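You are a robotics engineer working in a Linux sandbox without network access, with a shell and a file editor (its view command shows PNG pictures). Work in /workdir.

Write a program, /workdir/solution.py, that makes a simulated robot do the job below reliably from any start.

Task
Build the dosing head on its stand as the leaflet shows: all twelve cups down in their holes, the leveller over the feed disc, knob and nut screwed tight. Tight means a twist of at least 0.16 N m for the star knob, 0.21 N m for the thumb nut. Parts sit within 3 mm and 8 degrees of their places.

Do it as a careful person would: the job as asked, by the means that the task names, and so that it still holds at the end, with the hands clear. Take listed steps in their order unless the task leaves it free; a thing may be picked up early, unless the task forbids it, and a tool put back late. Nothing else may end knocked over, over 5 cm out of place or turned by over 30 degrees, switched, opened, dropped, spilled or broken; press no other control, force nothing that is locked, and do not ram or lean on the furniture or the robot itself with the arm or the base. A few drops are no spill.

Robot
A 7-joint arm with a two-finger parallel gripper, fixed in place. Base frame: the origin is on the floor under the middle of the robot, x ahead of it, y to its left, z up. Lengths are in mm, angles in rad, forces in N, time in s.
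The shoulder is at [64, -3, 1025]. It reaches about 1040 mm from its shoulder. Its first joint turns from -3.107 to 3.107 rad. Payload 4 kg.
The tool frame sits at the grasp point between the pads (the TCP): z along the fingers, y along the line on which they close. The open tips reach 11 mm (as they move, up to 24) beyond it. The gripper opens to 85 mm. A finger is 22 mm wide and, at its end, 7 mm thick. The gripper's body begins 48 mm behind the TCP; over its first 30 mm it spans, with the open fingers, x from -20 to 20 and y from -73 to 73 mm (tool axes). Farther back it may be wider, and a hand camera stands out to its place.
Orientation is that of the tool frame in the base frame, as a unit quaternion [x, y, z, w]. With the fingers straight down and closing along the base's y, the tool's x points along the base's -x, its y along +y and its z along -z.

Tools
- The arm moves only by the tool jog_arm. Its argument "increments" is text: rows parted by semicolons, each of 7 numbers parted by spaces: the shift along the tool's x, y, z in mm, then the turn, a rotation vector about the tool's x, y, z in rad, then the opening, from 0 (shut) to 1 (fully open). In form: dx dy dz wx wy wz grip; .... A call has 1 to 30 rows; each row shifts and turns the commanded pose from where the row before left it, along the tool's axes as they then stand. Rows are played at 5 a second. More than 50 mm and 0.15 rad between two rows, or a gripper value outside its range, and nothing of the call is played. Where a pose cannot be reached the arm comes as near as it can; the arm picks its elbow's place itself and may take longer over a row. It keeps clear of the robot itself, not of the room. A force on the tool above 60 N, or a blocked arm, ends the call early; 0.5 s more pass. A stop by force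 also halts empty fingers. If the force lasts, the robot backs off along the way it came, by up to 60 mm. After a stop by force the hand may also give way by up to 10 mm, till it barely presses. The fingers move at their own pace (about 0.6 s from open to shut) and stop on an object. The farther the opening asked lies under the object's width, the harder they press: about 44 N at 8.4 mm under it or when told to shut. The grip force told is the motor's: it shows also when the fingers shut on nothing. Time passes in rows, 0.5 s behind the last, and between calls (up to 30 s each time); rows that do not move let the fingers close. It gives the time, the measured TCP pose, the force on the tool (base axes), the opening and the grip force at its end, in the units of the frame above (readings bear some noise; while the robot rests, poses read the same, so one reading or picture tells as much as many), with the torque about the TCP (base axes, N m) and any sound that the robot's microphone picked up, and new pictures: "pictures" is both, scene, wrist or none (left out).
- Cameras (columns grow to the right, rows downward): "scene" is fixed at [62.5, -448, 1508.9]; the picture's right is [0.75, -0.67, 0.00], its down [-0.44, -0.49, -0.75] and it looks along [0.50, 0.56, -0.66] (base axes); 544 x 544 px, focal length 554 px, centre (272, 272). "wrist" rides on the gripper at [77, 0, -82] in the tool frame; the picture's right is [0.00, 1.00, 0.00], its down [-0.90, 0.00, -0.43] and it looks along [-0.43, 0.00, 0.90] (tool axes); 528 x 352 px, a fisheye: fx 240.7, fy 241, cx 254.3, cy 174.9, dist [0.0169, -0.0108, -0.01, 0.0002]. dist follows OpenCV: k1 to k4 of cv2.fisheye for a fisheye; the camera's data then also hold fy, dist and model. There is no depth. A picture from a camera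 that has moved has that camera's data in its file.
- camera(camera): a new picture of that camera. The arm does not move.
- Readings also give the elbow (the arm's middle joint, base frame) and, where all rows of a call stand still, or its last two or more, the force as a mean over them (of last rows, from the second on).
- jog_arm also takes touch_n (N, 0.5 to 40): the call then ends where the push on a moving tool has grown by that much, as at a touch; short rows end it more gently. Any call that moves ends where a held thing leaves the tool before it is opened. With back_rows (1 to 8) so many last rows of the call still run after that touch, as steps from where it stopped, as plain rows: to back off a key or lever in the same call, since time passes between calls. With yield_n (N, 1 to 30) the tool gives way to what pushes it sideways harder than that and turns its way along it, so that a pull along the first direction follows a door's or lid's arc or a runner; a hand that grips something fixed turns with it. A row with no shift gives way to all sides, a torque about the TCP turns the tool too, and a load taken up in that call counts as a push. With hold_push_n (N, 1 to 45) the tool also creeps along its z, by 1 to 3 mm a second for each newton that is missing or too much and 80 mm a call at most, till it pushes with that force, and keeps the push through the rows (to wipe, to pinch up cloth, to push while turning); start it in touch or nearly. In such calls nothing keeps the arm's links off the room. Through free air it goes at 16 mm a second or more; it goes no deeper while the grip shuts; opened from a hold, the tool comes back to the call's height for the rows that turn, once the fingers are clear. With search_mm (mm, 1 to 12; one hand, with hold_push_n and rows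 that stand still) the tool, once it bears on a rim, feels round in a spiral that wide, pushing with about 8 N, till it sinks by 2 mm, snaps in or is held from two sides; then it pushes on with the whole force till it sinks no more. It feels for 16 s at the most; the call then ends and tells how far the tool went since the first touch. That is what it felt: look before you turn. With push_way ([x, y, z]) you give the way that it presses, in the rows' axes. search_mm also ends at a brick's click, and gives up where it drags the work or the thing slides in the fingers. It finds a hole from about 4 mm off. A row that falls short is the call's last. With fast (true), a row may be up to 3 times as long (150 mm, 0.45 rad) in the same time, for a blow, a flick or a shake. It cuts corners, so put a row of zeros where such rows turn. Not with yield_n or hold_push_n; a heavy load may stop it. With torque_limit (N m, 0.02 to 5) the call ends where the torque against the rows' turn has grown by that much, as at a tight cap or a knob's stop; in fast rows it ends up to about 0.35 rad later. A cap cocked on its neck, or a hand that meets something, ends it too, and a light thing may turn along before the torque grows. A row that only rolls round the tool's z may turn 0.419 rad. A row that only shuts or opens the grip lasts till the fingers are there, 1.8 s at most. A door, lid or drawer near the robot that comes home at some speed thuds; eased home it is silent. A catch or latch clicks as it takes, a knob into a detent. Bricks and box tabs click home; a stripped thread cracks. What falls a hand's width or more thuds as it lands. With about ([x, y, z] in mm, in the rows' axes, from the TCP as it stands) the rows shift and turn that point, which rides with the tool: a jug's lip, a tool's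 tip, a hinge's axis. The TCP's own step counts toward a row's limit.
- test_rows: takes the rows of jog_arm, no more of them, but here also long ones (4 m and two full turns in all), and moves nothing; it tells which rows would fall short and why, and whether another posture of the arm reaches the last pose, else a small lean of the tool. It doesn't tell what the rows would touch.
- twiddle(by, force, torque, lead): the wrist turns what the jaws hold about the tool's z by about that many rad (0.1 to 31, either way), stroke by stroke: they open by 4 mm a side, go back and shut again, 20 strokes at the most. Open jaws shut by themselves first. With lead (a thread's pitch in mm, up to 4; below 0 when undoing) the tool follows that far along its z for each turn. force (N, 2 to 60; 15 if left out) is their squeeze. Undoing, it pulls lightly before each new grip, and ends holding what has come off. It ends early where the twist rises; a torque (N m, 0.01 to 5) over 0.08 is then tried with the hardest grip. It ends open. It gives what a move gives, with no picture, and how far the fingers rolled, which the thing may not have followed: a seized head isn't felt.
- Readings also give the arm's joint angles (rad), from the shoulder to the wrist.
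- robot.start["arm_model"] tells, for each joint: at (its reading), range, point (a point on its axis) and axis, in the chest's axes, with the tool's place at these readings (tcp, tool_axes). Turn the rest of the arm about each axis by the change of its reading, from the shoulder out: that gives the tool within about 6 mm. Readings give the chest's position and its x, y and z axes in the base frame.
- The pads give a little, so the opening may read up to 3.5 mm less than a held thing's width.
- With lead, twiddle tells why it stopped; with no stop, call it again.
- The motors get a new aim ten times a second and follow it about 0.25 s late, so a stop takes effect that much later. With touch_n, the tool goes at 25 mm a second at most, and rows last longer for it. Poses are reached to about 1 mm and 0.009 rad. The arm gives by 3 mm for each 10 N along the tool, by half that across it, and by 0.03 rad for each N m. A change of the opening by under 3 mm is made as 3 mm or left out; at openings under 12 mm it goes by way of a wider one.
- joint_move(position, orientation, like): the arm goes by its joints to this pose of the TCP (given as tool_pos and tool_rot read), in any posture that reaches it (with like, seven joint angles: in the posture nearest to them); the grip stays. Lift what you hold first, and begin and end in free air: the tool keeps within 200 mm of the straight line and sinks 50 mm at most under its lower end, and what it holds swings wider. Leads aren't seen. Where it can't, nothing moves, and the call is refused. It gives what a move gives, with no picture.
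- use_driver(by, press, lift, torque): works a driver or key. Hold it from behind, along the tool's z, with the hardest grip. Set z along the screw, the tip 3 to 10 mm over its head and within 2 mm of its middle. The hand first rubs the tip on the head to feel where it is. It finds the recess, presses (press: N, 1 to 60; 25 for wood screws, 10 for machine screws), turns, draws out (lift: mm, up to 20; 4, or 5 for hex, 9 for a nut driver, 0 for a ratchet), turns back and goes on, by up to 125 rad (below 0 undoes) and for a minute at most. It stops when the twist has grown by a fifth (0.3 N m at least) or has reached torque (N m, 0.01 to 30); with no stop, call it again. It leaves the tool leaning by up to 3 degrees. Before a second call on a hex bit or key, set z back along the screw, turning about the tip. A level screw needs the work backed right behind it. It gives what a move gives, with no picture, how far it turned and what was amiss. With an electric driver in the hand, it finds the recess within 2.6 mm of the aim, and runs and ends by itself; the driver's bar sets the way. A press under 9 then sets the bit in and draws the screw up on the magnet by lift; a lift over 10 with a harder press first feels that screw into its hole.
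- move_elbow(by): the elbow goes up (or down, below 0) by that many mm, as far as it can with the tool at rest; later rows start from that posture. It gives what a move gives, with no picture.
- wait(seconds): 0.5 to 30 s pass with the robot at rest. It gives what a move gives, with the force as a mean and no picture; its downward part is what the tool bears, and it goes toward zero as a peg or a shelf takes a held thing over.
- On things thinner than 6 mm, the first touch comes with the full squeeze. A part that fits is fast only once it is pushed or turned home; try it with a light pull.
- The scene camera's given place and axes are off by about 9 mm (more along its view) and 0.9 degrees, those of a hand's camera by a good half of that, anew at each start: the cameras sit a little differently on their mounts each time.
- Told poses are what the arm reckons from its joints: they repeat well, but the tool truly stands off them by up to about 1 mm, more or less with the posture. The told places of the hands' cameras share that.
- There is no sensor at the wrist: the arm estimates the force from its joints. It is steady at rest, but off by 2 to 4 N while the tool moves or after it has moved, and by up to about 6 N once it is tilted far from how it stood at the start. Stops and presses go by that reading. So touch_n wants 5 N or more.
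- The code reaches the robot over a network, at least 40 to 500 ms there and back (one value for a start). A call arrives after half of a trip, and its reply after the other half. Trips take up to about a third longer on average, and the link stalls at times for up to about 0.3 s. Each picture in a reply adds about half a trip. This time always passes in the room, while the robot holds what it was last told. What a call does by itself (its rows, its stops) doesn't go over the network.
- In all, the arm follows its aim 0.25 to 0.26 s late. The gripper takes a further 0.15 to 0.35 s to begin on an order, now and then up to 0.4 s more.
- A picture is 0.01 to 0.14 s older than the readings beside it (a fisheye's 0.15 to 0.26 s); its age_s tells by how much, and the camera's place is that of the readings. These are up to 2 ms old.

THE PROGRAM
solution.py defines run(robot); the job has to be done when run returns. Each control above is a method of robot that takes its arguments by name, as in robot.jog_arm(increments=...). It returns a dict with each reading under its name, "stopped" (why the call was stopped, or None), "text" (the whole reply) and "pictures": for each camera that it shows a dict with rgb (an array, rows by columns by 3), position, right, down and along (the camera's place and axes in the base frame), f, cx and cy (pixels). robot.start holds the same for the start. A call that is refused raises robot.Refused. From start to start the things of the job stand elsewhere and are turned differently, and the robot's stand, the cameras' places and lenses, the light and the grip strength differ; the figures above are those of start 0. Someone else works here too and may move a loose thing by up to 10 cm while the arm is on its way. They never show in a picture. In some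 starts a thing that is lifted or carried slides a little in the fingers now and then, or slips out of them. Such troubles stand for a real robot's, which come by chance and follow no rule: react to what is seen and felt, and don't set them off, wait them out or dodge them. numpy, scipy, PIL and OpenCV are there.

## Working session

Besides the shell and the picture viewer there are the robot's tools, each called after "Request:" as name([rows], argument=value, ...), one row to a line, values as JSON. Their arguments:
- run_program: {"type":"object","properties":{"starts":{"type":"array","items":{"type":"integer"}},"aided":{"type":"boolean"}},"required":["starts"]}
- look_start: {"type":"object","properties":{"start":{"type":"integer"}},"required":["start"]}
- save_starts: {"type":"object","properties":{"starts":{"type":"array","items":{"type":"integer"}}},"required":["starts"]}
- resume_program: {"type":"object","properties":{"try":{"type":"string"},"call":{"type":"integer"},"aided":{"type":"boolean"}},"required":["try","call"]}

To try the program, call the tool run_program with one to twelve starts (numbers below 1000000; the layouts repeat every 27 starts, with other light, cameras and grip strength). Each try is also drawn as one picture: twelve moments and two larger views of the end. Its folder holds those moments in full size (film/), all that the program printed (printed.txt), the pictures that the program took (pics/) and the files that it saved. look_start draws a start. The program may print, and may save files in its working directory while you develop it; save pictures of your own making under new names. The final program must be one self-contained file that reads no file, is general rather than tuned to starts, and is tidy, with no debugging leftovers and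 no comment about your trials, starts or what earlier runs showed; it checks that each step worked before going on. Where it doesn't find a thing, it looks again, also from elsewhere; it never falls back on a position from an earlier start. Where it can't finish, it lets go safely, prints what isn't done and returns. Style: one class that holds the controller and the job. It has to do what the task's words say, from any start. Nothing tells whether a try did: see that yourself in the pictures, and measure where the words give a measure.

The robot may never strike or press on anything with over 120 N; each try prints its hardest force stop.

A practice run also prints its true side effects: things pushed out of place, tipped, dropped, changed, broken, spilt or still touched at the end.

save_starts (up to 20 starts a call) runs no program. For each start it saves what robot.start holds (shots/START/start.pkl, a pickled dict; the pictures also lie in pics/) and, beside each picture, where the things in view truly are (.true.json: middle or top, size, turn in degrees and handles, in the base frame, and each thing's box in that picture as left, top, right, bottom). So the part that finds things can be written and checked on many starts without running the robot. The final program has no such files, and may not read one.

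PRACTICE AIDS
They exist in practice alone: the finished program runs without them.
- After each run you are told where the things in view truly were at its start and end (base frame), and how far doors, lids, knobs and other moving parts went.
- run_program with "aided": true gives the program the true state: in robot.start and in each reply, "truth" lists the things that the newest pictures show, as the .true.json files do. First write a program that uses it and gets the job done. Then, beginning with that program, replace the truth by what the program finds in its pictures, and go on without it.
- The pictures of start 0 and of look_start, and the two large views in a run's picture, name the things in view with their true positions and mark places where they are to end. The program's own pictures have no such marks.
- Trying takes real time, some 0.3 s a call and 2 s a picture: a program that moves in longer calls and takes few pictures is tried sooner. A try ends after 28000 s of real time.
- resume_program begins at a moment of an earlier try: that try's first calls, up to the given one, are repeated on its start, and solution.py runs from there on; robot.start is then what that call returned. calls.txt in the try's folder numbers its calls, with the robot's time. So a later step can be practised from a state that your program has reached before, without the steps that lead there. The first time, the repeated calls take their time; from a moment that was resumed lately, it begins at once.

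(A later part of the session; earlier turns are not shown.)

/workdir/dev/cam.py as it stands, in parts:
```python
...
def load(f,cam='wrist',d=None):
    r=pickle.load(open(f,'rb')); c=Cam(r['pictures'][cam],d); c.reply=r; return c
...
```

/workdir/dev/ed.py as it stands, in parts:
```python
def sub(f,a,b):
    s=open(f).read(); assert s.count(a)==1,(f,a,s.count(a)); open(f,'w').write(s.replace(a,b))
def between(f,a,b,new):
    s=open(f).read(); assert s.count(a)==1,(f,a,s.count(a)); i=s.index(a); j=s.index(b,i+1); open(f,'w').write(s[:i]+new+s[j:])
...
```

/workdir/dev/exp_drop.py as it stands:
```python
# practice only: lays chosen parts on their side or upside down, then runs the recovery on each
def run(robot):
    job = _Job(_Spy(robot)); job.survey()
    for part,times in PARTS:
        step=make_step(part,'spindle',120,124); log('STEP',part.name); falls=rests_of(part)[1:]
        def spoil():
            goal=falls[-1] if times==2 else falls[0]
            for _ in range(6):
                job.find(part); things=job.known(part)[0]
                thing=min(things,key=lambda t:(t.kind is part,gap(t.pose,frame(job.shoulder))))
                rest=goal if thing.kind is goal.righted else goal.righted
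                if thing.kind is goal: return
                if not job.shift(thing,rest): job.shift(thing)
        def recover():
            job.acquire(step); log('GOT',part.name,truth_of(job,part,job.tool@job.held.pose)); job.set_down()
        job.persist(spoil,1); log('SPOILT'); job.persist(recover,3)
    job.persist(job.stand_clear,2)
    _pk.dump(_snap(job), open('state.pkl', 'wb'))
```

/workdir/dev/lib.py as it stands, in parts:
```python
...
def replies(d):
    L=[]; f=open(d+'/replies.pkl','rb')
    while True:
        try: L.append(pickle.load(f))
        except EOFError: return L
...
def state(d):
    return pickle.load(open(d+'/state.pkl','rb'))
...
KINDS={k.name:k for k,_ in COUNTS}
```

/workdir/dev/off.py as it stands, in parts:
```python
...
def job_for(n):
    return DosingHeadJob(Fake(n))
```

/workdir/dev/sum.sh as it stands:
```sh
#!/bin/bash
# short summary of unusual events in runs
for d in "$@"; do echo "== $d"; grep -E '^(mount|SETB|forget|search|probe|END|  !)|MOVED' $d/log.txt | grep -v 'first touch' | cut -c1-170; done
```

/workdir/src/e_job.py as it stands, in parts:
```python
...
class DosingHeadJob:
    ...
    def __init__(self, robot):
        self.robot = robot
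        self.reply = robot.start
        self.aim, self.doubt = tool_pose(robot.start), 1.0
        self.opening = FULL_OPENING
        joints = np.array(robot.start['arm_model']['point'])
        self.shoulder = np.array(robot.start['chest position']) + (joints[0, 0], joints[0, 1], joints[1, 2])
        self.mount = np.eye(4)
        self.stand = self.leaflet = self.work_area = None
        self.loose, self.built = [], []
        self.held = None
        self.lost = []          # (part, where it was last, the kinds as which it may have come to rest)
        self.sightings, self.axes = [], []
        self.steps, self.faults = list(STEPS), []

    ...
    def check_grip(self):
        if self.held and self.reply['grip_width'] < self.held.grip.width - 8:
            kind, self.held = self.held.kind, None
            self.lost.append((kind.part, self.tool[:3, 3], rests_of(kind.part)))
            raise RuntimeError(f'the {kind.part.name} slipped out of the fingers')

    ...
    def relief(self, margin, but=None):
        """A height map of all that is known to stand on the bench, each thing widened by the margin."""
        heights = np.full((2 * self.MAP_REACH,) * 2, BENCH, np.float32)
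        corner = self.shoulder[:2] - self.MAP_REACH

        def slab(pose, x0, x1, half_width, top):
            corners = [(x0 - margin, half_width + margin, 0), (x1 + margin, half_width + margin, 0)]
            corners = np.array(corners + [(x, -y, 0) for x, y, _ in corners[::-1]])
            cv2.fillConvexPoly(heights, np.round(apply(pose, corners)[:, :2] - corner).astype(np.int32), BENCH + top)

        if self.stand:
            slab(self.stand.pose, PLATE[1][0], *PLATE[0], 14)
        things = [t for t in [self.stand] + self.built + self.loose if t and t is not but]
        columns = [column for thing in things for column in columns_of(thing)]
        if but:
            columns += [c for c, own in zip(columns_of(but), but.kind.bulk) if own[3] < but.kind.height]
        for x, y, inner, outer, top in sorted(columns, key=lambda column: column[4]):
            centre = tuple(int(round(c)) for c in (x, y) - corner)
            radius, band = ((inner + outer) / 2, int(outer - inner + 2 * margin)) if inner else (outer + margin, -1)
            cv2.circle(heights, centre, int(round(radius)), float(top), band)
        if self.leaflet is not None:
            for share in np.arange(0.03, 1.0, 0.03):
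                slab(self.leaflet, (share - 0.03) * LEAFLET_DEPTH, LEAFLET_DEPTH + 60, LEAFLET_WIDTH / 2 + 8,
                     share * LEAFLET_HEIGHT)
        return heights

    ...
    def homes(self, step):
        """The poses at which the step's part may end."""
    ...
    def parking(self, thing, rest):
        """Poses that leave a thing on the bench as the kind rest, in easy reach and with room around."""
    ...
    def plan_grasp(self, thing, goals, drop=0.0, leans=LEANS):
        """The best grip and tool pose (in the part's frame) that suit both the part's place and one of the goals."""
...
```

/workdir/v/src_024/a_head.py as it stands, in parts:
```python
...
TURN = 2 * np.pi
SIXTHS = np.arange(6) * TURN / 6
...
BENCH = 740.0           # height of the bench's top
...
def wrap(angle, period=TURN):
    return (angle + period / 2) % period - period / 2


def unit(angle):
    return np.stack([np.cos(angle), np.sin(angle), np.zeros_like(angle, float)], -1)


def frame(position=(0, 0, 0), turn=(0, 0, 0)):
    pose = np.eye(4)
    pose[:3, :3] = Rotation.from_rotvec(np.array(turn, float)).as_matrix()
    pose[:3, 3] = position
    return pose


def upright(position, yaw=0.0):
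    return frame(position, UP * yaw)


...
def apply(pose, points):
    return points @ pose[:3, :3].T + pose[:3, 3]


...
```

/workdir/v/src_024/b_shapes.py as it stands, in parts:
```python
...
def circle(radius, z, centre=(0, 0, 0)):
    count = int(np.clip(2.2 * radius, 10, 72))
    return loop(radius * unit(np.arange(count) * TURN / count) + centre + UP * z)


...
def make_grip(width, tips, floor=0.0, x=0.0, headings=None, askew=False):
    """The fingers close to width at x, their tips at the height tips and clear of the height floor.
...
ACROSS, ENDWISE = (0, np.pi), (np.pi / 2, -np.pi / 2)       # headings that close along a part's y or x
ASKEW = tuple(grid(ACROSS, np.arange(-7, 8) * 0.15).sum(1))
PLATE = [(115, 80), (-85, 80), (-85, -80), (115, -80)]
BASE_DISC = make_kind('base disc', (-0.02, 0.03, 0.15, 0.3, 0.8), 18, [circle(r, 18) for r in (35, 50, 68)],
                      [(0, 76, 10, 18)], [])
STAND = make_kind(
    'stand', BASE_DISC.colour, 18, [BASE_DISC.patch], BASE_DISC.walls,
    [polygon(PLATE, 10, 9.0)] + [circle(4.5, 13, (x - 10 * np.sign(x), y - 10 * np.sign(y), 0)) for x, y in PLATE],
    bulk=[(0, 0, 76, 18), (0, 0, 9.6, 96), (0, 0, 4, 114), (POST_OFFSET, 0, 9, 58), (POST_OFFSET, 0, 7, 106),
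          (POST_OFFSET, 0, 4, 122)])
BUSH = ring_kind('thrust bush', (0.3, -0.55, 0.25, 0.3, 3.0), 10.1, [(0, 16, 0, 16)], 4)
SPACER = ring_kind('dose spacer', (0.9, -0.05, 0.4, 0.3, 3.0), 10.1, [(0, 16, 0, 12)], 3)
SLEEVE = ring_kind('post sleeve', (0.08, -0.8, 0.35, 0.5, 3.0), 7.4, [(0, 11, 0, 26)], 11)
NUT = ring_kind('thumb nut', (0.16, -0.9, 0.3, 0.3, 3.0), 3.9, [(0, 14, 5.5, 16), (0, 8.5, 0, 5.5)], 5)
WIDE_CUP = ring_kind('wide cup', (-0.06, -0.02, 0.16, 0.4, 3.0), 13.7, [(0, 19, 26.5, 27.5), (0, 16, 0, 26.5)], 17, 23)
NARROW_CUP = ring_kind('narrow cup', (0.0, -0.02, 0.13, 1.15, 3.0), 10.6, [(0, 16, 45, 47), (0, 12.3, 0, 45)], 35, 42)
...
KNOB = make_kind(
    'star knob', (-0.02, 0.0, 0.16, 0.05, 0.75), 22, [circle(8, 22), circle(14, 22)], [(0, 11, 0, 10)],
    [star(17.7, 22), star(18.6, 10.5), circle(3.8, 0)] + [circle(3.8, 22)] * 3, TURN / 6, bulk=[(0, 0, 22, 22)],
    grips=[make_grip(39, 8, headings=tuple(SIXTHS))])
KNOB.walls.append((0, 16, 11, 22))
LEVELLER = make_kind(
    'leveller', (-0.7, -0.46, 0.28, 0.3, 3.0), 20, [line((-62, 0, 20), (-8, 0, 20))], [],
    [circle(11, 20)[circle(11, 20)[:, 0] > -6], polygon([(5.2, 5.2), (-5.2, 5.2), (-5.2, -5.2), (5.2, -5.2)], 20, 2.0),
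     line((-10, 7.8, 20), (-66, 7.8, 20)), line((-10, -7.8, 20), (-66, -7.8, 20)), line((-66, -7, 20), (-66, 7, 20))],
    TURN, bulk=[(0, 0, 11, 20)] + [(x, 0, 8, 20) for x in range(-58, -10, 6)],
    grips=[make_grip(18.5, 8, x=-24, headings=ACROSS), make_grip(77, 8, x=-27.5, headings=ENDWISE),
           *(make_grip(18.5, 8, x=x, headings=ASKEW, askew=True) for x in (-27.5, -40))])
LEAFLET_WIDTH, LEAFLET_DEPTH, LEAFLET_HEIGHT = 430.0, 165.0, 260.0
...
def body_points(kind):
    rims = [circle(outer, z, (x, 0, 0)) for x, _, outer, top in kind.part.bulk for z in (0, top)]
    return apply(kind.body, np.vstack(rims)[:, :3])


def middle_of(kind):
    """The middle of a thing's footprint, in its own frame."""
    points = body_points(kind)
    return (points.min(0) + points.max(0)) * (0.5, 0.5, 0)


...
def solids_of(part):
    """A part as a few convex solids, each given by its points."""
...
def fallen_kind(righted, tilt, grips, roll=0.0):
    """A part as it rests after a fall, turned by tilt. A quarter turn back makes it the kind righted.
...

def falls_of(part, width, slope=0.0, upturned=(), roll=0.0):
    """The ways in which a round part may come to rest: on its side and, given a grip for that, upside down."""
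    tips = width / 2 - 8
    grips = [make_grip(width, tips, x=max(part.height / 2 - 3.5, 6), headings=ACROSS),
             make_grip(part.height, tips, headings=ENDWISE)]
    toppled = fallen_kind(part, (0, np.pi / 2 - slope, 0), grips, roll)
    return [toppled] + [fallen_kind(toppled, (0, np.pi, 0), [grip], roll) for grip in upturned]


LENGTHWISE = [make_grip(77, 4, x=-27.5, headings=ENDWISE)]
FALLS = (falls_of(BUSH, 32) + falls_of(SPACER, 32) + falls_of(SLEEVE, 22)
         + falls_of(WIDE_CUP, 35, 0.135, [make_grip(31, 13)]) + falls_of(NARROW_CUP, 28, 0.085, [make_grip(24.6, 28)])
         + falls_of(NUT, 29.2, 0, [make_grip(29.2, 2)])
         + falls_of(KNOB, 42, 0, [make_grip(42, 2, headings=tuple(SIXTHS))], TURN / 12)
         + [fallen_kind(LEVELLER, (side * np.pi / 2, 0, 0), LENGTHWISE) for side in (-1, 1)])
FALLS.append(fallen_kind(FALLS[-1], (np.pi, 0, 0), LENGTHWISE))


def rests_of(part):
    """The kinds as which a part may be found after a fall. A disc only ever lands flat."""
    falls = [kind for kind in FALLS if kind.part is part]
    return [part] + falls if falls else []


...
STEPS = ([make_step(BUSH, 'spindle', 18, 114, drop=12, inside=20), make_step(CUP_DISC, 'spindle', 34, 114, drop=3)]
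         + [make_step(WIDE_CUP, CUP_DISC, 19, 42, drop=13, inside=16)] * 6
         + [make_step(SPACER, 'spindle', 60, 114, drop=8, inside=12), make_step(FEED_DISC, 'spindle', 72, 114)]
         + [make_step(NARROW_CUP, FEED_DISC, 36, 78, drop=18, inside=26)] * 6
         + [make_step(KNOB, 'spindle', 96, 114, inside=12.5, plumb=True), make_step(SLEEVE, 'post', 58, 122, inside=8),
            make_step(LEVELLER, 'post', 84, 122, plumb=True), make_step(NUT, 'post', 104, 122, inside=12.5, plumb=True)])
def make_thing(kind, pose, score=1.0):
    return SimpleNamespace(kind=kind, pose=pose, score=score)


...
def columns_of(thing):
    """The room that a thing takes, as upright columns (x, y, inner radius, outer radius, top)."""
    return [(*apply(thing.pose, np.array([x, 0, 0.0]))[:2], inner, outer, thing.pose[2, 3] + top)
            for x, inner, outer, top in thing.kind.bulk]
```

Request:
run_program(starts=[22,23,25,26], aided=true)

```text
start 22: the program ran to its end; ended at 1216 s after 525 calls; force stops 0; side effects: none; picture: runs/027_start22/film.png
truly, at the start (base frame, mm): thrust bush middle [523.0, -52.0, 748.0], turned -165.0 degrees; cup disc middle [599.0, 542.0, 753.0], turned -67.0 degrees; wide cup middle [346.0, 312.0, 754.0], turned -98.0 degrees; wide cup middle [412.0, 342.0, 754.0], turned -1.0 degrees; wide cup middle [496.0, 379.0, 754.0], turned -163.0 degrees; wide cup middle [368.0, 544.0, 754.0], turned 130.0 degrees; wide cup middle [742.0, 361.0, 754.0], turned -153.0 degrees; wide cup middle [635.0, 344.0, 754.0], turned 98.0 degrees; dose spacer middle [404.0, 237.0, 746.0], turned -149.0 degrees; feed disc middle [639.0, -64.0, 752.0], turned 95.0 degrees; narrow cup middle [426.0, 122.0, 763.0], turned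 173.0 degrees; narrow cup middle [450.0, -229.0, 763.0], turned -151.0 degrees; narrow cup middle [550.0, -191.0, 763.0], turned 169.0 degrees; narrow cup middle [405.0, 9.0, 763.0], turned -86.0 degrees; narrow cup middle [422.0, -141.0, 763.0], turned 149.0 degrees; narrow cup middle [529.0, -298.0, 763.0], turned 19.0 degrees
truly, at the end (base frame, mm): cup disc middle [615.0, 160.0, 787.0], turned -90.0 degrees; wide cup middle [640.0, 206.0, 773.0], turned -45.0 degrees; wide cup middle [589.0, 115.0, 773.0], turned -118.0 degrees; wide cup middle [589.0, 205.0, 773.0], turned 174.0 degrees; wide cup middle [563.0, 160.0, 773.0], turned 155.0 degrees; feed disc middle [615.0, 160.0, 824.0], turned 31.0 degrees; narrow cup middle [642.0, 116.0, 799.0], turned 138.0 degrees; narrow cup middle [640.0, 206.0, 799.0], turned -171.0 degrees; narrow cup middle [563.0, 159.0, 799.0], turned -113.0 degrees; narrow cup middle [589.0, 205.0, 799.0], turned -153.0 degrees; narrow cup middle [590.0, 115.0, 799.0], turned -173.0 degrees; narrow cup middle [666.0, 161.0, 799.0], turned 60.0 degrees; post sleeve middle [615.0, 63.0, 811.0], turned 29.0 degrees; leaf leveller middle [615.0, 90.0, 835.0], turned -91.0 degrees; star knob middle [615.0, 160.0, 848.0], turned -121.0 degrees; thumb nut middle [615.0, 63.0, 854.0], turned 119.0 degrees
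The dosing head is built.

start 23: the program ran to its end; ended at 1214 s after 513 calls; force stops 0; side effects: none; picture: runs/027_start23/film.png
truly, at the start (base frame, mm): thrust bush middle [459.0, 180.0, 748.0], turned -161.0 degrees; cup disc middle [625.0, 529.0, 753.0], turned -15.0 degrees; wide cup middle [448.0, 400.0, 754.0], turned 92.0 degrees; wide cup middle [393.0, 608.0, 754.0], turned 153.0 degrees; wide cup middle [524.0, 662.0, 754.0], turned 137.0 degrees; wide cup middle [495.0, 302.0, 754.0], turned -53.0 degrees; wide cup middle [437.0, 478.0, 754.0], turned -110.0 degrees; wide cup middle [479.0, 746.0, 754.0], turned 28.0 degrees; dose spacer middle [649.0, 391.0, 746.0], turned -138.0 degrees; feed disc middle [644.0, 28.0, 752.0], turned -108.0 degrees; narrow cup middle [379.0, 378.0, 763.0], turned -53.0 degrees; narrow cup middle [476.0, -247.0, 763.0], turned 173.0 degrees; narrow cup middle [839.0, -66.0, 763.0], turned 0.0 degrees; narrow cup middle [468.0, -11.0, 763.0], turned 167.0 degrees; narrow cup middle [494.0, 103.0, 763.0], turned -89.0 degrees; narrow cup middle [505.0, 49.0, 763.0], turned -15.0 degrees
truly, at the end (base frame, mm): cup disc middle [615.0, 260.0, 787.0], turned -30.0 degrees; wide cup middle [640.0, 305.0, 773.0], turned 33.0 degrees; wide cup middle [589.0, 304.0, 773.0], turned 30.0 degrees; wide cup middle [589.0, 215.0, 773.0], turned -21.0 degrees; wide cup middle [564.0, 259.0, 773.0], turned -65.0 degrees; feed disc middle [615.0, 260.0, 824.0], turned -90.0 degrees; narrow cup middle [589.0, 214.0, 799.0], turned -80.0 degrees; narrow cup middle [563.0, 260.0, 799.0], turned -100.0 degrees; narrow cup middle [640.0, 305.0, 799.0], turned 46.0 degrees; narrow cup middle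 [588.0, 305.0, 799.0], turned 161.0 degrees; narrow cup middle [642.0, 216.0, 799.0], turned -131.0 degrees; narrow cup middle [667.0, 260.0, 799.0], turned -57.0 degrees; post sleeve middle [615.0, 163.0, 811.0], turned -62.0 degrees; leaf leveller middle [615.0, 190.0, 835.0], turned -90.0 degrees; star knob middle [615.0, 260.0, 848.0], turned 0.0 degrees; thumb nut middle [615.0, 163.0, 854.0], turned -178.0 degrees
The dosing head is built.

start 25: the program ran to its end; ended at 763 s after 457 calls; force stops 0; side effects: none; picture: runs/027_start25/film.png
truly, at the start (base frame, mm): thrust bush middle [495.0, 92.0, 748.0], turned -22.0 degrees; cup disc middle [635.0, 492.0, 753.0], turned -93.0 degrees; wide cup middle [676.0, 612.0, 754.0], turned 3.0 degrees; wide cup middle [486.0, 581.0, 754.0], turned -64.0 degrees; wide cup middle [408.0, 665.0, 754.0], turned 73.0 degrees; wide cup middle [456.0, 365.0, 754.0], turned 40.0 degrees; wide cup middle [500.0, 491.0, 754.0], turned 95.0 degrees; wide cup middle [563.0, 676.0, 754.0], turned -119.0 degrees; dose spacer middle [388.0, 415.0, 746.0], turned -147.0 degrees; feed disc middle [649.0, 30.0, 752.0], turned -108.0 degrees; narrow cup middle [513.0, -75.0, 763.0], turned 88.0 degrees; narrow cup middle [396.0, 152.0, 763.0], turned -126.0 degrees; narrow cup middle [418.0, 212.0, 763.0], turned 117.0 degrees; narrow cup middle [523.0, 270.0, 763.0], turned -105.0 degrees; narrow cup middle [446.0, -113.0, 763.0], turned -149.0 degrees; narrow cup middle [434.0, -39.0, 763.0], turned -42.0 degrees
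truly, at the end (base frame, mm): cup disc middle [615.0, 260.0, 787.0], turned -90.0 degrees; wide cup middle [641.0, 214.0, 773.0], turned -33.0 degrees; wide cup middle [589.0, 215.0, 773.0], turned 67.0 degrees; wide cup middle [563.0, 259.0, 773.0], turned 157.0 degrees; feed disc middle [615.0, 260.0, 824.0], turned -90.0 degrees; narrow cup middle [563.0, 259.0, 799.0], turned 159.0 degrees; narrow cup middle [589.0, 305.0, 799.0], turned 160.0 degrees; narrow cup middle [642.0, 305.0, 799.0], turned 170.0 degrees; narrow cup middle [641.0, 215.0, 799.0], turned -148.0 degrees; narrow cup middle [589.0, 215.0, 799.0], turned -113.0 degrees; narrow cup middle [666.0, 260.0, 799.0], turned 0.0 degrees; post sleeve middle [458.0, 22.0, 753.0], turned 24.0 degrees; leaf leveller middle [604.0, -115.0, 750.0], turned -11.0 degrees; star knob middle [520.0, 178.0, 751.0], turned 111.0 degrees; thumb nut middle [397.0, 298.0, 748.0], turned 109.0 degrees
Setback: the star knob cannot be gripped where it is.
Setback: the star knob cannot be gripped where it is.
Setback: the star knob cannot be gripped where it is.
Setback: the star knob cannot be gripped where it is.
Setback: the star knob cannot be gripped where it is.
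Setback: the star knob cannot be gripped where it is.
Setback: the star knob cannot be gripped where it is.
Not done: star knob, post sleeve, leveller, thumb nut.

start 26: the program ran to its end; ended at 1499 s after 564 calls; force stops 0; side effects: none; picture: runs/027_start26/film.png
truly, at the start (base frame, mm): thrust bush middle [398.0, 242.0, 748.0], turned -109.0 degrees; cup disc middle [571.0, 505.0, 753.0], turned -21.0 degrees; wide cup middle [639.0, 653.0, 754.0], turned 71.0 degrees; wide cup middle [403.0, 540.0, 754.0], turned -86.0 degrees; wide cup middle [487.0, 650.0, 754.0], turned 175.0 degrees; wide cup middle [472.0, 227.0, 754.0], turned 110.0 degrees; wide cup middle [382.0, 475.0, 754.0], turned 47.0 degrees; wide cup middle [400.0, 366.0, 754.0], turned -60.0 degrees; dose spacer middle [512.0, 19.0, 746.0], turned -178.0 degrees; feed disc middle [666.0, -9.0, 752.0], turned -90.0 degrees; narrow cup middle [413.0, 137.0, 763.0], turned 156.0 degrees; narrow cup middle [456.0, 13.0, 763.0], turned 0.0 degrees; narrow cup middle [397.0, -198.0, 763.0], turned 80.0 degrees; narrow cup middle [428.0, -139.0, 763.0], turned 32.0 degrees; narrow cup middle [615.0, -212.0, 763.0], turned 34.0 degrees; narrow cup middle [392.0, -49.0, 763.0], turned 161.0 degrees
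truly, at the end (base frame, mm): cup disc middle [615.0, 260.0, 787.0], turned -30.0 degrees; wide cup middle [563.0, 259.0, 773.0], turned 96.0 degrees; wide cup middle [589.0, 215.0, 773.0], turned 44.0 degrees; feed disc middle [615.0, 260.0, 824.0], turned -90.0 degrees; narrow cup middle [590.0, 305.0, 799.0], turned 174.0 degrees; narrow cup middle [563.0, 260.0, 799.0], turned 4.0 degrees; narrow cup middle [667.0, 259.0, 799.0], turned 157.0 degrees; narrow cup middle [641.0, 304.0, 799.0], turned 58.0 degrees; narrow cup middle [590.0, 214.0, 799.0], turned 83.0 degrees; narrow cup middle [641.0, 214.0, 799.0], turned -177.0 degrees; post sleeve middle [615.0, 163.0, 811.0], turned 31.0 degrees; leaf leveller middle [615.0, 190.0, 835.0], turned -90.0 degrees; star knob middle [615.0, 260.0, 848.0], turned -119.0 degrees; thumb nut middle [615.0, 163.0, 854.0], turned 142.0 degrees
Setback: the wide cup slipped out of the fingers.
Setback: the narrow cup slipped out of the fingers.
The dosing head is built.
```

```bash
cd /workdir
dev/sum.sh runs/027_*; grep -n 'STEP star' runs/027_start25/log.txt | head -2; awk '/STEP star/{f=1} f' runs/027_start25/log.txt | head -40 | cut -c1-250; grep -n 'star knob' runs/027_start25/log.txt | head -3 | cut -c1-900; ls runs/027_start25/pics | tail -5; cat dev/off.py dev/lib.py
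```

```text
== runs/027_start22
mount 56 [ 1.95 -5.36 -2.95] [615.06 159.62]
forget dose spacer [408. 241.]
END cpu 63 left 0
== runs/027_start23
mount 46 [-3.41 -1.12 -3.24] [614.21 259.35]
forget wide cup [436. 476.]
END cpu 60 left 0
== runs/027_start25
mount 53 [ 0.57 -1.18  3.65] [613.94 259.65]
forget star knob [520. 178.]
SETBACK the star knob cannot be gripped where it is
forget post sleeve [458.  41.]
forget star knob [519. 178.]
SETBACK the star knob cannot be gripped where it is
forget star knob [520. 178.]
SETBACK the star knob cannot be gripped where it is
forget star knob [520. 178.]
SETBACK the star knob cannot be gripped where it is
forget star knob [520. 178.]
SETBACK the star knob cannot be gripped where it is
forget star knob [519. 178.]
SETBACK the star knob cannot be gripped where it is
forget star knob [520. 178.]
SETBACK the star knob cannot be gripped where it is
END cpu 139 left 4
== runs/027_start26
mount 47 [ 0.96 -1.17 -3.54] [615.19 259.69]
  ! call 214 423.7 [473.3, 226.3, 862.3] 0.0 ['stopped in row 2: the held thing left the tool; the commanded pose is now the measured one']
SETBACK the wide cup slipped out of the fingers
forget narrow cup [629.  71.]
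  ! call 346 683.1 [589.8, 193.0, 933.2] 0.0 ['heard: thud', 'stopped in row 10: the held thing left the tool; the commanded pose is now the measured one']
SETBACK the narrow cup slipped out of the fingers
END cpu 95 left 0
312:STEP star knob 568.0
STEP star knob 568.0
plan star knob 100.0 None
plan star knob 100.0 None
forget star knob [520. 178.]
SETBACK the star knob cannot be gripped where it is
  [pic 97 call 405]
  [pic 98 call 408]
  [pic 99 call 411]
recognise [('star knob', [519.0, 178.0], 0.73, (0.75, 0.97)), ('toppled star knob', [324.0, 235.0], 0.11, (0.23, 0.59)), ('toppled star knob', [322.0, 69.0], 0.11, (0.23, 0.59))] 
seen [('thumb nut', [396.8, 297.3], 0.81), ('star knob', [519.4, 178.1], 0.75), ('post sleeve', [457.1, 21.3], 0.62)]
forget post sleeve [458.  41.]
plan star knob 100.0 None
plan star knob 100.0 None
forget star knob [519. 178.]
SETBACK the star knob cannot be gripped where it is
  [pic 100 call 414]
  [pic 101 call 417]
  [pic 102 call 420]
recognise [('star knob', [520.0, 178.0], 0.74, (0.75, 0.97)), ('toppled star knob', [679.0, 184.0], 0.14, (0.21, 0.66)), ('toppled star knob', [328.0, 234.0], 0.13, (0.25, 0.65))] 
seen [('thumb nut', [397.0, 297.2], 0.78), ('star knob', [519.5, 178.1], 0.75), ('post sleeve', [457.5, 21.2], 0.61)]
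plan star knob 100.0 None
plan star knob 100.0 None
forget star knob [520. 178.]
SETBACK the star knob cannot be gripped where it is
  [pic 103 call 423]
  [pic 104 call 426]
  [pic 105 call 429]
recognise [('star knob', [520.0, 178.0], 0.74, (0.76, 0.97)), ('toppled star knob', [324.0, 235.0], 0.12, (0.24, 0.61)), ('toppled star knob', [322.0, 69.0], 0.11, (0.23, 0.57))] 
seen [('thumb nut', [396.9, 297.2], 0.79), ('star knob', [519.6, 178.1], 0.74), ('post sleeve', [457.5, 21.3], 0.59)]
plan star knob 100.0 None
plan star knob 100.0 None
forget star knob [520. 178.]
SETBACK the star knob cannot be gripped where it is
  [pic 106 call 432]
  [pic 107 call 435]
  [pic 108 call 438]
recognise [('star knob', [520.0, 178.0], 0.75, (0.77, 0.97)), ('toppled star knob', [323.0, 68.0], 0.12, (0.25, 0.6)), ('toppled star knob', [322.0, 232.0], 0.11, (0.25, 0.51))] 
seen [('thumb nut', [397.3, 297.3], 0.8), ('star knob', [519.6, 178.2], 0.74), ('post sleeve', [457.6, 21.6], 0.66)]
plan star knob 100.0 None
plan star knob 100.0 None
24:seen [('feed disc', [648.5, 29.1], 1.76), ('cup disc', [634.3, 491.8], 1.67), ('narrow cup', [417.2, 212.2], 0.86), ('narrow cup', [395.4, 151.3], 0.86), ('narrow cup', [433.3, -39.0], 0.84), ('thumb nut', [396.4, 297.5], 0.83), ('narrow cup', [521.6, 270.1], 0.83), ('narrow cup', [445.3, -112.6], 0.82), ('dose spacer', [386.7, 413.8], 0.8), ('wide cup', [486.1, 580.3], 0.8), ('thrust bush', [493.7, 91.3], 0.79), ('wide cup', [455.3, 364.9], 0.78), ('wide cup', [407.8, 664.4], 0.77), ('narrow cup', [512.5, -75.5], 0.76), ('leveller', [629.0, -119.1], 0.72), ('wide cup', [500.2, 489.1], 0.69), ('wide cup', [563.3, 675.5], 0.68), ('star knob', [518.7, 177.5], 0.65), ('wide cup', [675.3, 611.6], 0.63), ('post sleeve', [457.5, 22.2], 0.57)]
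29:seen [('thrust bush', [494.5, 91.8], 0.8), ('star knob', [519.7, 178.1], 0.56), ('post sleeve', [457.1, 21.6], 0.53)]
243:seen [('narrow cup', [396.0, 151.6], 0.87), ('narrow cup', [417.9, 212.2], 0.87), ('thumb nut', [397.3, 297.4], 0.8), ('star knob', [519.5, 177.7], 0.49)]
497_wrist.png
501_wrist.json
501_wrist.png
504_wrist.json
504_wrist.png
exec(open('/workdir/dev/lib.py').read())
class Fake:
    Refused=Exception
    def __init__(s,n): s.start=pickle.load(open(f'/workdir/shots/{n}/start.pkl','rb'))
def job_for(n):
    return DosingHeadJob(Fake(n))
import sys,glob,pickle,json,time
exec(''.join(open(f).read() for f in sorted(glob.glob('/workdir/src/*.py'))))
def V(f,mount=np.eye(4)):
    r=pickle.load(open(f,'rb')); v=make_view(r,mount); v.reply=r; v.name=f.split('/')[-1][:-4]; return v
def save(f,rgb): cv2.imwrite(f,np.ascontiguousarray(np.clip(rgb,0,255).astype(np.uint8)[:,:,::-1]))
def tile(ims,cols):
    ims=list(ims)
    while len(ims)%cols: ims.append(ims[0]*0)
    return np.vstack([np.hstack(ims[i:i+cols]) for i in range(0,len(ims),cols)])
def over(v,kind,pose,size=380,pad=10,txt=None):
    e=outline(kind,pose,v.camera[:3,3]); uv=project(v,apply(pose,e[:,:3])); m=(uv.min(0)+uv.max(0))/2; h=(uv.max(0)-uv.min(0)).max()/2+pad; sc=size/(2*h)
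    im=cv2.warpAffine(np.clip(v.image,0,255).astype(np.uint8),np.array([[sc,0,size/2-m[0]*sc],[0,sc,size/2-m[1]*sc]]),(size,size),flags=cv2.INTER_CUBIC)
    ok=sample(v.clear,uv)>.99
    for u,o in zip((uv-m)*sc+size/2,ok): cv2.circle(im,(int(u[0]*16),int(u[1]*16)),18,(255,0,255) if o else (0,255,255),-1,cv2.LINE_AA,4)
    cv2.putText(im,txt or getattr(v,'name',''),(4,16),0,.5,(255,255,0),1); return im
np.set_printoptions(suppress=True,precision=2,linewidth=220)
def log(*a): print(*a)
def truth_of(*a): return ''
def replies(d):
    L=[]; f=open(d+'/replies.pkl','rb')
    while True:
        try: L.append(pickle.load(f))
        except EOFError: return L
def P(d,n,mount=np.eye(4),L=None):
    r=[r for r in (L or replies(d)) if r.get('pic')==n][0]
    r['pictures']['wrist']['rgb']=cv2.imread(sorted(glob.glob(d+'/pics/*_wrist.png'),key=lambda f:int(f.split('/')[-1].split('_')[0]))[n])[:,:,::-1].copy(); v=make_view(r,mount); v.reply=r; v.name=str(n); return v

def state(d):
    return pickle.load(open(d+'/state.pkl','rb'))
def picks(d):
    """(kind name, [pic far, pic close, pic grasp]) from a run's log"""
    out=[]; pics=[]; name=None
    for l in open(d+'/log.txt'):
        if l.startswith('STEP'): name=' '.join(l.split()[1:-1])
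        if l.startswith('  [pic'): pics.append(int(l.split()[1]))
        if l.startswith('grasp'): out.append((name,pics[-3:]))
    return out
KINDS={k.name:k for k,_ in COUNTS}
```

View /workdir/runs/027_start25/pics/504_wrist.png

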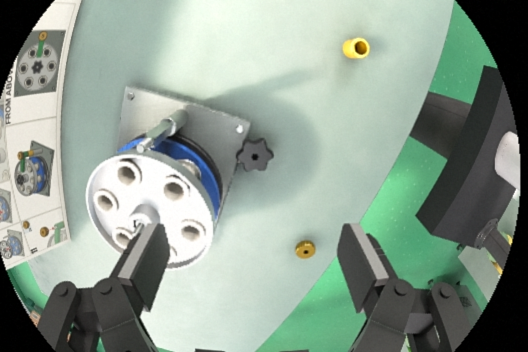

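```bash
cd /workdir && ls runs/027_start25/film | head -30; cat /tmp/s.py; cat dev/ed.py; cat dev/mk.sh
```

```text
00_0s.png
01_24s.png
02_69s.png
03_111s.png
04_141s.png
05_175s.png
06_244s.png
07_303s.png
08_380s.png
09_473s.png
10_649s.png
11_763s.png
# offline replay of recognise calls
exec(open('/workdir/dev/off.py').read())
ALL={k.name:k for k in FALLS}; ALL.update(KINDS)
for d in sys.argv[1:]:
    L=replies(d)
    for S in pickle.load(open(d+'/snaps.pkl','rb')):
        if S['tag']!='recognise' or S['n']>3: continue
        job=job_for(0); job.shoulder=S['shoulder']; job.mount=S['mount']; job.stand=make_thing(STAND,S['stand']); job.leaflet=S['leaflet']; job.work_area=S['work_area']
        job.loose=[make_thing(ALL[n],p,s) for n,p,s in S['loose']]; job.built=[make_thing(ALL[n],p,s) for n,p,s in S['built']]
        vs=[P(d,n,job.mount,L) for n in range(S['pic']-S['n']+1,S['pic']+1)]
        job.robot.truth=vs[-1].reply.get('truth',[])+vs[0].reply.get('truth',[])
        exec(open('dev/hook.py').read().split('def truth_of')[1].split('class _Spy')[0].join(['def truth_of','']))
        _l=log; log=lambda *a: a[0]=='recognise' and _l(d[-10:],S['pic'],*a[1:])
        t=time.time(); job.recognise(vs,[ALL[n] for n in S['rests']],S['middle'],S['reach']); log=_l; print('   %.1fs'%(time.time()-t))
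def sub(f,a,b):
    s=open(f).read(); assert s.count(a)==1,(f,a,s.count(a)); open(f,'w').write(s.replace(a,b))
def between(f,a,b,new):
    s=open(f).read(); assert s.count(a)==1,(f,a,s.count(a)); i=s.index(a); j=s.index(b,i+1); open(f,'w').write(s[:i]+new+s[j:])
A,B,C,D,J=('/workdir/src/'+n for n in ('a_head.py','b_shapes.py','c_hand.py','d_vision.py','e_job.py'))
mk () 
{ 
    ( cat src/*.py dev/hook.py;
    echo "$1";
    cat dev/exp_drop.py ) > solution.py;
    python3 -m py_compile solution.py
}
```

```bash
cd /workdir && cat > dev/nearstand.py <<'E'
# share of places close to the stand at which a thing has no grip
exec(open('/workdir/dev/off.py').read())
log=lambda *a: None
ALL={k.name:k for k in FALLS}; ALL.update(KINDS)
def job_at(d,part):
    S=state(d); job=job_for(0); job.shoulder=S['shoulder']; job.stand=make_thing(STAND,S['stand']); job.leaflet=S['leaflet']; job.work_area=S['work_area']
    n=max(i for i,s in enumerate(STEPS) if s.kind is part); job.built=[make_thing(ALL[a],p,s) for a,p,s in S['built']][:n]; job.steps=list(STEPS[n:]); return job
def touching(job,kind,rng,extra):
    """a pose of the kind that is extra mm off the plate"""
    ang=rng.uniform(0,TURN); yaw=rng.uniform(0,TURN)
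    pts=np.vstack([apply(kind.body,s) for s in solids_of(kind.part)]) if kind.part.radius<70 else body_points(kind)
    low=pts[pts[:,2]<10.01]; low=low if len(low) else pts
    for r in np.arange(230,60,-1.0):
        p=upright(job.stand.pose[:3,3]+r*unit(ang),yaw)@frame(-middle_of(kind)); q=apply(np.linalg.inv(job.stand.pose)@p,low)
        a=apply(np.linalg.inv(job.stand.pose)@p,pts)
        if ((q[:,0]<115+extra)&(q[:,0]>-85-extra)&(abs(q[:,1])<80+extra)).any() or np.hypot(a[:,0],a[:,1]).min()<76: break
    return p,ang
if __name__=='__main__':
    d=sys.argv[1]; N=int(sys.argv[2]); names=sys.argv[3:]
    for kind in ALL.values():
        if names and not any(n in kind.name for n in names): continue
        job=job_at(d,kind.part); rng=np.random.default_rng(1); out=[]; t=time.time()
        for extra in (1,8):
            bad=[]
            for i in range(N):
                p,ang=touching(job,kind,rng,extra); th=make_thing(kind,p); job.loose=[th]; step=job.steps[0]
                plan=kind is kind.part and job.plan_grasp(th,job.homes(step),step.drop,[0.0] if step.plumb else job.LEANS)
                if not plan:
                    rest=kind.righted if kind is not kind.part else kind
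                    plan=job.plan_grasp(th,job.parking(th,rest),job.SET_DOWN_DROP)
                if not plan and kind is not kind.part: plan=job.plan_grasp(th,job.parking(th,kind),job.SET_DOWN_DROP)
                if not plan: bad.append(int(np.degrees(wrap(ang))))
            out.append(sorted(bad))
        print(kind.name,out,'%.0fs'%(time.time()-t),flush=True)
E
python3 - <<'E'
import pickle,numpy as np
S=pickle.load(open('/workdir/runs/027_start26/state.pkl','rb')); print(S['stand'].round(2),S['leaflet'].round(2),S['work_area'].reshape(-1,2).round())
E
(timeout 560 python3 dev/nearstand.py runs/027_start26 12 cup disc bush > /tmp/n1.txt 2>&1 & timeout 560 python3 dev/nearstand.py runs/027_start26 12 knob nut sleeve spacer leveller > /tmp/n2.txt 2>&1; wait); cat /tmp/n1.txt /tmp/n2.txt
```

```text
[[ -0.     1.     0.   615.43]
 [ -1.    -0.     0.   259.65]
 [  0.     0.     1.   740.  ]
 [  0.     0.     0.     1.  ]] [[ 9.7000e-01 -2.3000e-01  0.0000e+00  7.7343e+02]
 [ 2.3000e-01  9.7000e-01  0.0000e+00  3.1456e+02]
 [ 0.0000e+00  0.0000e+00  1.0000e+00  7.4000e+02]
 [ 0.0000e+00  0.0000e+00  0.0000e+00  1.0000e+00]] [[ 666.   -9.]
 [ 639.  653.]
 [ 487.  650.]
 [ 403.  539.]
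 [ 383.  475.]
 [ 343.  245.]
 [ 365. -137.]
 [ 397. -198.]
 [ 615. -212.]]
toppled thrust bush [[-175, -162, -89, -88, -62, 109, 112, 118, 174], [-174, -139, 14, 165]] 10s
toppled wide cup [[-175, -162, 109, 112, 118, 174], [14, 165]] 10s
upturned wide cup [[], []] 15s
toppled narrow cup [[-175, -162, -89, -88, -62, 51, 109, 118, 174], [-174, 14, 165]] 10s
upturned narrow cup [[], []] 12s
cup disc [[], [14]] 7s
feed disc [[], [14]] 7s
thrust bush [[], []] 7s
narrow cup [[], []] 8s
wide cup [[], []] 7s
toppled dose spacer [[-175, -162, -89, -88, -62, 73, 109, 112, 118, 174], [-174, -139, 14, 165]] 10s
toppled post sleeve [[-175, -162, -89, -88, -62, 51, 109, 112, 118, 174], [-174, -139, 14, 165]] 10s
toppled thumb nut [[-175, -162, -89, -88, -62, 73, 109, 112, 118, 174], [-174, -139, 14, 165]] 10s
upturned thumb nut [[-162, 73, 109, 112], [14]] 16s
toppled star knob [[-175, -162, 109, 112, 174], [-174, -139, 14, 165]] 10s
upturned star knob [[-162, 109], [-13]] 7s
toppled leveller [[-175, -162, -89, -62, 51, 73, 109, 112, 118, 174], [14, 165]] 9s
upturned leveller [[-175, -162, -89, -62, 51, 73, 109, 112, 118, 174], [-174, -165, 14, 165]] 9s
leveller [[51], []] 22s
dose spacer [[], []] 7s
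star knob [[-162, -88, 73, 109, 112, 118], [-176, -146, -139, -13, 14, 57, 165]] 6s
post sleeve [[73], [14]] 6s
thumb nut [[-162, 73, 109, 112], [14]] 6s
```

```bash
cd /workdir && cat dev/exp_drop.py; python3 - <<'E'
exec(open('/workdir/dev/lib.py').read())
import os
for d in sorted(glob.glob('runs/02[0-7]_*')):
    if not os.path.exists(d+'/replies.pkl'): continue
    L=replies(d)
    try: st=state(d)['stand'][:2,3]
    except Exception: continue
    for i,r in enumerate(L):
        if r['name']=='jog_arm' and 'left the tool' in (r.get('stopped') or ''):
            g=max(j for j in range(i) if L[j].get('pic') and L[j]['name']=='jog_arm')
            print(d[5:], 'w',L[g]['grip_width'],'from stand %.0f'%np.linalg.norm(np.array(r['tool_pos'][:2])-st),'picked at %.0f'%np.linalg.norm(np.array(L[g]['tool_pos'][:2])-st),'z',r['tool_pos'][2])
E
```

```text
# practice only: lays chosen parts on their side or upside down, then runs the recovery on each
def run(robot):
    job = _Job(_Spy(robot)); job.survey()
    for part,times in PARTS:
        step=make_step(part,'spindle',120,124); log('STEP',part.name); falls=rests_of(part)[1:]
        def spoil():
            goal=falls[-1] if times==2 else falls[0]
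            for _ in range(6):
                job.find(part); things=job.known(part)[0]
                thing=min(things,key=lambda t:(t.kind is part,gap(t.pose,frame(job.shoulder))))
                rest=goal if thing.kind is goal.righted else goal.righted
                if thing.kind is goal: return
                if not job.shift(thing,rest): job.shift(thing)
        def recover():
            job.acquire(step); log('GOT',part.name,truth_of(job,part,job.tool@job.held.pose)); job.set_down()
        job.persist(spoil,1); log('SPOILT'); job.persist(recover,3)
    job.persist(job.stand_clear,2)
    _pk.dump(_snap(job), open('state.pkl', 'wb'))
020_start12 w 31.7 from stand 239 picked at 239 z 895.8
020_start12 w 38.0 from stand 396 picked at 395 z 890.6
020_start12 w 37.6 from stand 170 picked at 170 z 907.3
020_start12 w 31.1 from stand 269 picked at 125 z 922.9
020_start24 w 17.9 from stand 226 picked at 348 z 905.2
022_start12 w 30.8 from stand 296 picked at 298 z 871.9
022_start15 w 31.7 from stand 157 picked at 218 z 911.0
022_start15 w 37.7 from stand 472 picked at 471 z 843.5
022_start15 w 37.2 from stand 292 picked at 329 z 847.0
022_start15 w 28.1 from stand 257 picked at 257 z 879.6
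024_start24 w 37.2 from stand 159 picked at 401 z 843.9
024_start24 w 31.6 from stand 190 picked at 370 z 935.5
025_start14 w 37.5 from stand 206 picked at 221 z 916.2
025_start14 w 31.6 from stand 161 picked at 400 z 931.9
025_start16 w 37.6 from stand 164 picked at 165 z 915.7
025_start16 w 38.0 from stand 115 picked at 284 z 905.1
026_start20 w 37.0 from stand 304 picked at 303 z 915.4
026_start20 w 38.0 from stand 166 picked at 166 z 880.1
026_start21 w 37.6 from stand 516 picked at 525 z 843.6
027_start26 w 37.2 from stand 146 picked at 147 z 862.3
027_start26 w 31.6 from stand 71 picked at 440 z 933.2
```

```bash
cd /workdir && cp -r src v/src_027 && python3 - <<'E'
exec(open('dev/ed.py').read())
sub(B,"""PLATE = [(115, 80), (-85, 80), (-85, -80), (115, -80)]
""","""PLATE = [(115, 80), (-85, 80), (-85, -80), (115, -80)]
SCREWS = [(x - 10 * np.sign(x), y - 10 * np.sign(y), 0) for x, y in PLATE]
OVER_PLATE, OVER_SCREWS = 12, 15                            # heights at which the fingertips clear these
""")
sub(B,"[circle(4.5, 13, (x - 10 * np.sign(x), y - 10 * np.sign(y), 0)) for x, y in PLATE],","[circle(4.5, 13, screw) for screw in SCREWS],")
sub(B,"[(0, 11, 0, 26)], 11)","[(0, 11, 0, 26)], OVER_PLATE, OVER_SCREWS)")
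sub(B,"(0, 8.5, 0, 5.5)], 5)","(0, 8.5, 0, 5.5)], 5, OVER_PLATE)")
sub(B,"grips=[make_grip(39, 8, headings=tuple(SIXTHS))])","grips=[make_grip(39, tips, headings=tuple(SIXTHS)) for tips in (8, OVER_PLATE, OVER_SCREWS)])")
sub(B,"""           *(make_grip(18.5, 8, x=x, headings=ASKEW, askew=True) for x in (-27.5, -40))])""",
"""           *(make_grip(18.5, 8, x=x, headings=ASKEW, askew=True) for x in (-27.5, -40)),
           make_grip(18.5, OVER_PLATE, x=-24, headings=ACROSS), make_grip(77, OVER_SCREWS, x=-27.5, headings=ENDWISE)])""")
between(B,"def falls_of(","def rests_of(",'''def falls_of(part, width, slope=0.0, upturned=(), roll=0.0):
    """The ways in which a round part may come to rest: on its side and, given grips for that, upside down."""
    low, high, near_top = width / 2 - 8, width / 2 - 2, max(part.height / 2 - 3.5, 6)
    grips = [make_grip(width, tips, x=x, headings=ACROSS) for tips, x in ((low, near_top), (high, near_top), (high, 0))]
    grips += [make_grip(part.height, tips, headings=ENDWISE) for tips in (low, max(OVER_SCREWS, high))]
    toppled = fallen_kind(part, (0, np.pi / 2 - slope, 0), grips, roll)
    return [toppled] + ([fallen_kind(toppled, (0, np.pi, 0), upturned, roll)] if upturned else [])


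LENGTHWISE = [make_grip(77, tips, x=-27.5, headings=ENDWISE) for tips in (4, OVER_PLATE)]
FALLS = (falls_of(BUSH, 32) + falls_of(SPACER, 32) + falls_of(SLEEVE, 22)
         + falls_of(WIDE_CUP, 35, 0.135, [make_grip(31, 13)]) + falls_of(NARROW_CUP, 28, 0.085, [make_grip(24.6, 28)])
         + falls_of(NUT, 29.2, 0, [make_grip(29.2, 2), make_grip(17, OVER_PLATE)])
         + falls_of(KNOB, 42, 0, [make_grip(42, 2, headings=tuple(SIXTHS)), make_grip(22, OVER_SCREWS)], TURN / 12)
         + [fallen_kind(LEVELLER, (side * np.pi / 2, 0, 0), LENGTHWISE) for side in (-1, 1)])
FALLS.append(fallen_kind(FALLS[-1], (np.pi, 0, 0), LENGTHWISE))


''')
sub(J,"""            slab(self.stand.pose, PLATE[1][0], *PLATE[0], 14)
        things = [t for t in [self.stand] + self.built + self.loose if t and t is not but]
        columns = [column for thing in things for column in columns_of(thing)]
""","""            slab(self.stand.pose, PLATE[1][0], *PLATE[0], 10)
            columns += [(x, y, 0, 4.5, BENCH + 13) for x, y, _ in apply(self.stand.pose, np.array(SCREWS))]
""")
sub(J,"""        if self.stand:
            slab(""","""        things = [t for t in [self.stand] + self.built + self.loose if t and t is not but]
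        columns = [column for thing in things for column in columns_of(thing)]
        if self.stand:
            slab(""")
E
(timeout 560 python3 dev/nearstand.py runs/027_start26 24 cup bush > /tmp/n1.txt 2>&1 & timeout 560 python3 dev/nearstand.py runs/027_start26 24 knob nut sleeve leveller > /tmp/n2.txt 2>&1; wait); cat /tmp/n1.txt /tmp/n2.txt
```

```text
toppled thrust bush [[-174, 165], []] 28s
toppled wide cup [[-174, 165], []] 26s
upturned wide cup [[], []] 23s
toppled narrow cup [[], [68]] 28s
upturned narrow cup [[14], []] 19s
cup disc [[], []] 14s
thrust bush [[], []] 14s
narrow cup [[-13, 14], []] 16s
wide cup [[], []] 13s
toppled post sleeve [[-174, -13, 14, 109, 112, 165], [68, 68, 77]] 30s
toppled thumb nut [[-174, -13, 14, 73, 109, 165], [68, 68, 94]] 30s
upturned thumb nut [[-13, 14], []] 23s
toppled star knob [[-174, -13, 14, 165], [68, 68]] 27s
upturned star knob [[14], []] 20s
toppled leveller [[-175, -174, -162, -89, -13, 14, 51, 73, 109, 112, 118, 165, 174], [68, 68]] 20s
upturned leveller [[-175, -174, -162, -89, -13, 14, 51, 73, 109, 112, 118, 165, 174], [54, 68, 68]] 20s
leveller [[-13, 51], []] 19s
star knob [[-176, -165, -13, 14, 73], [77]] 11s
post sleeve [[-13, 14], []] 12s
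thumb nut [[-13, 14], []] 8s
```

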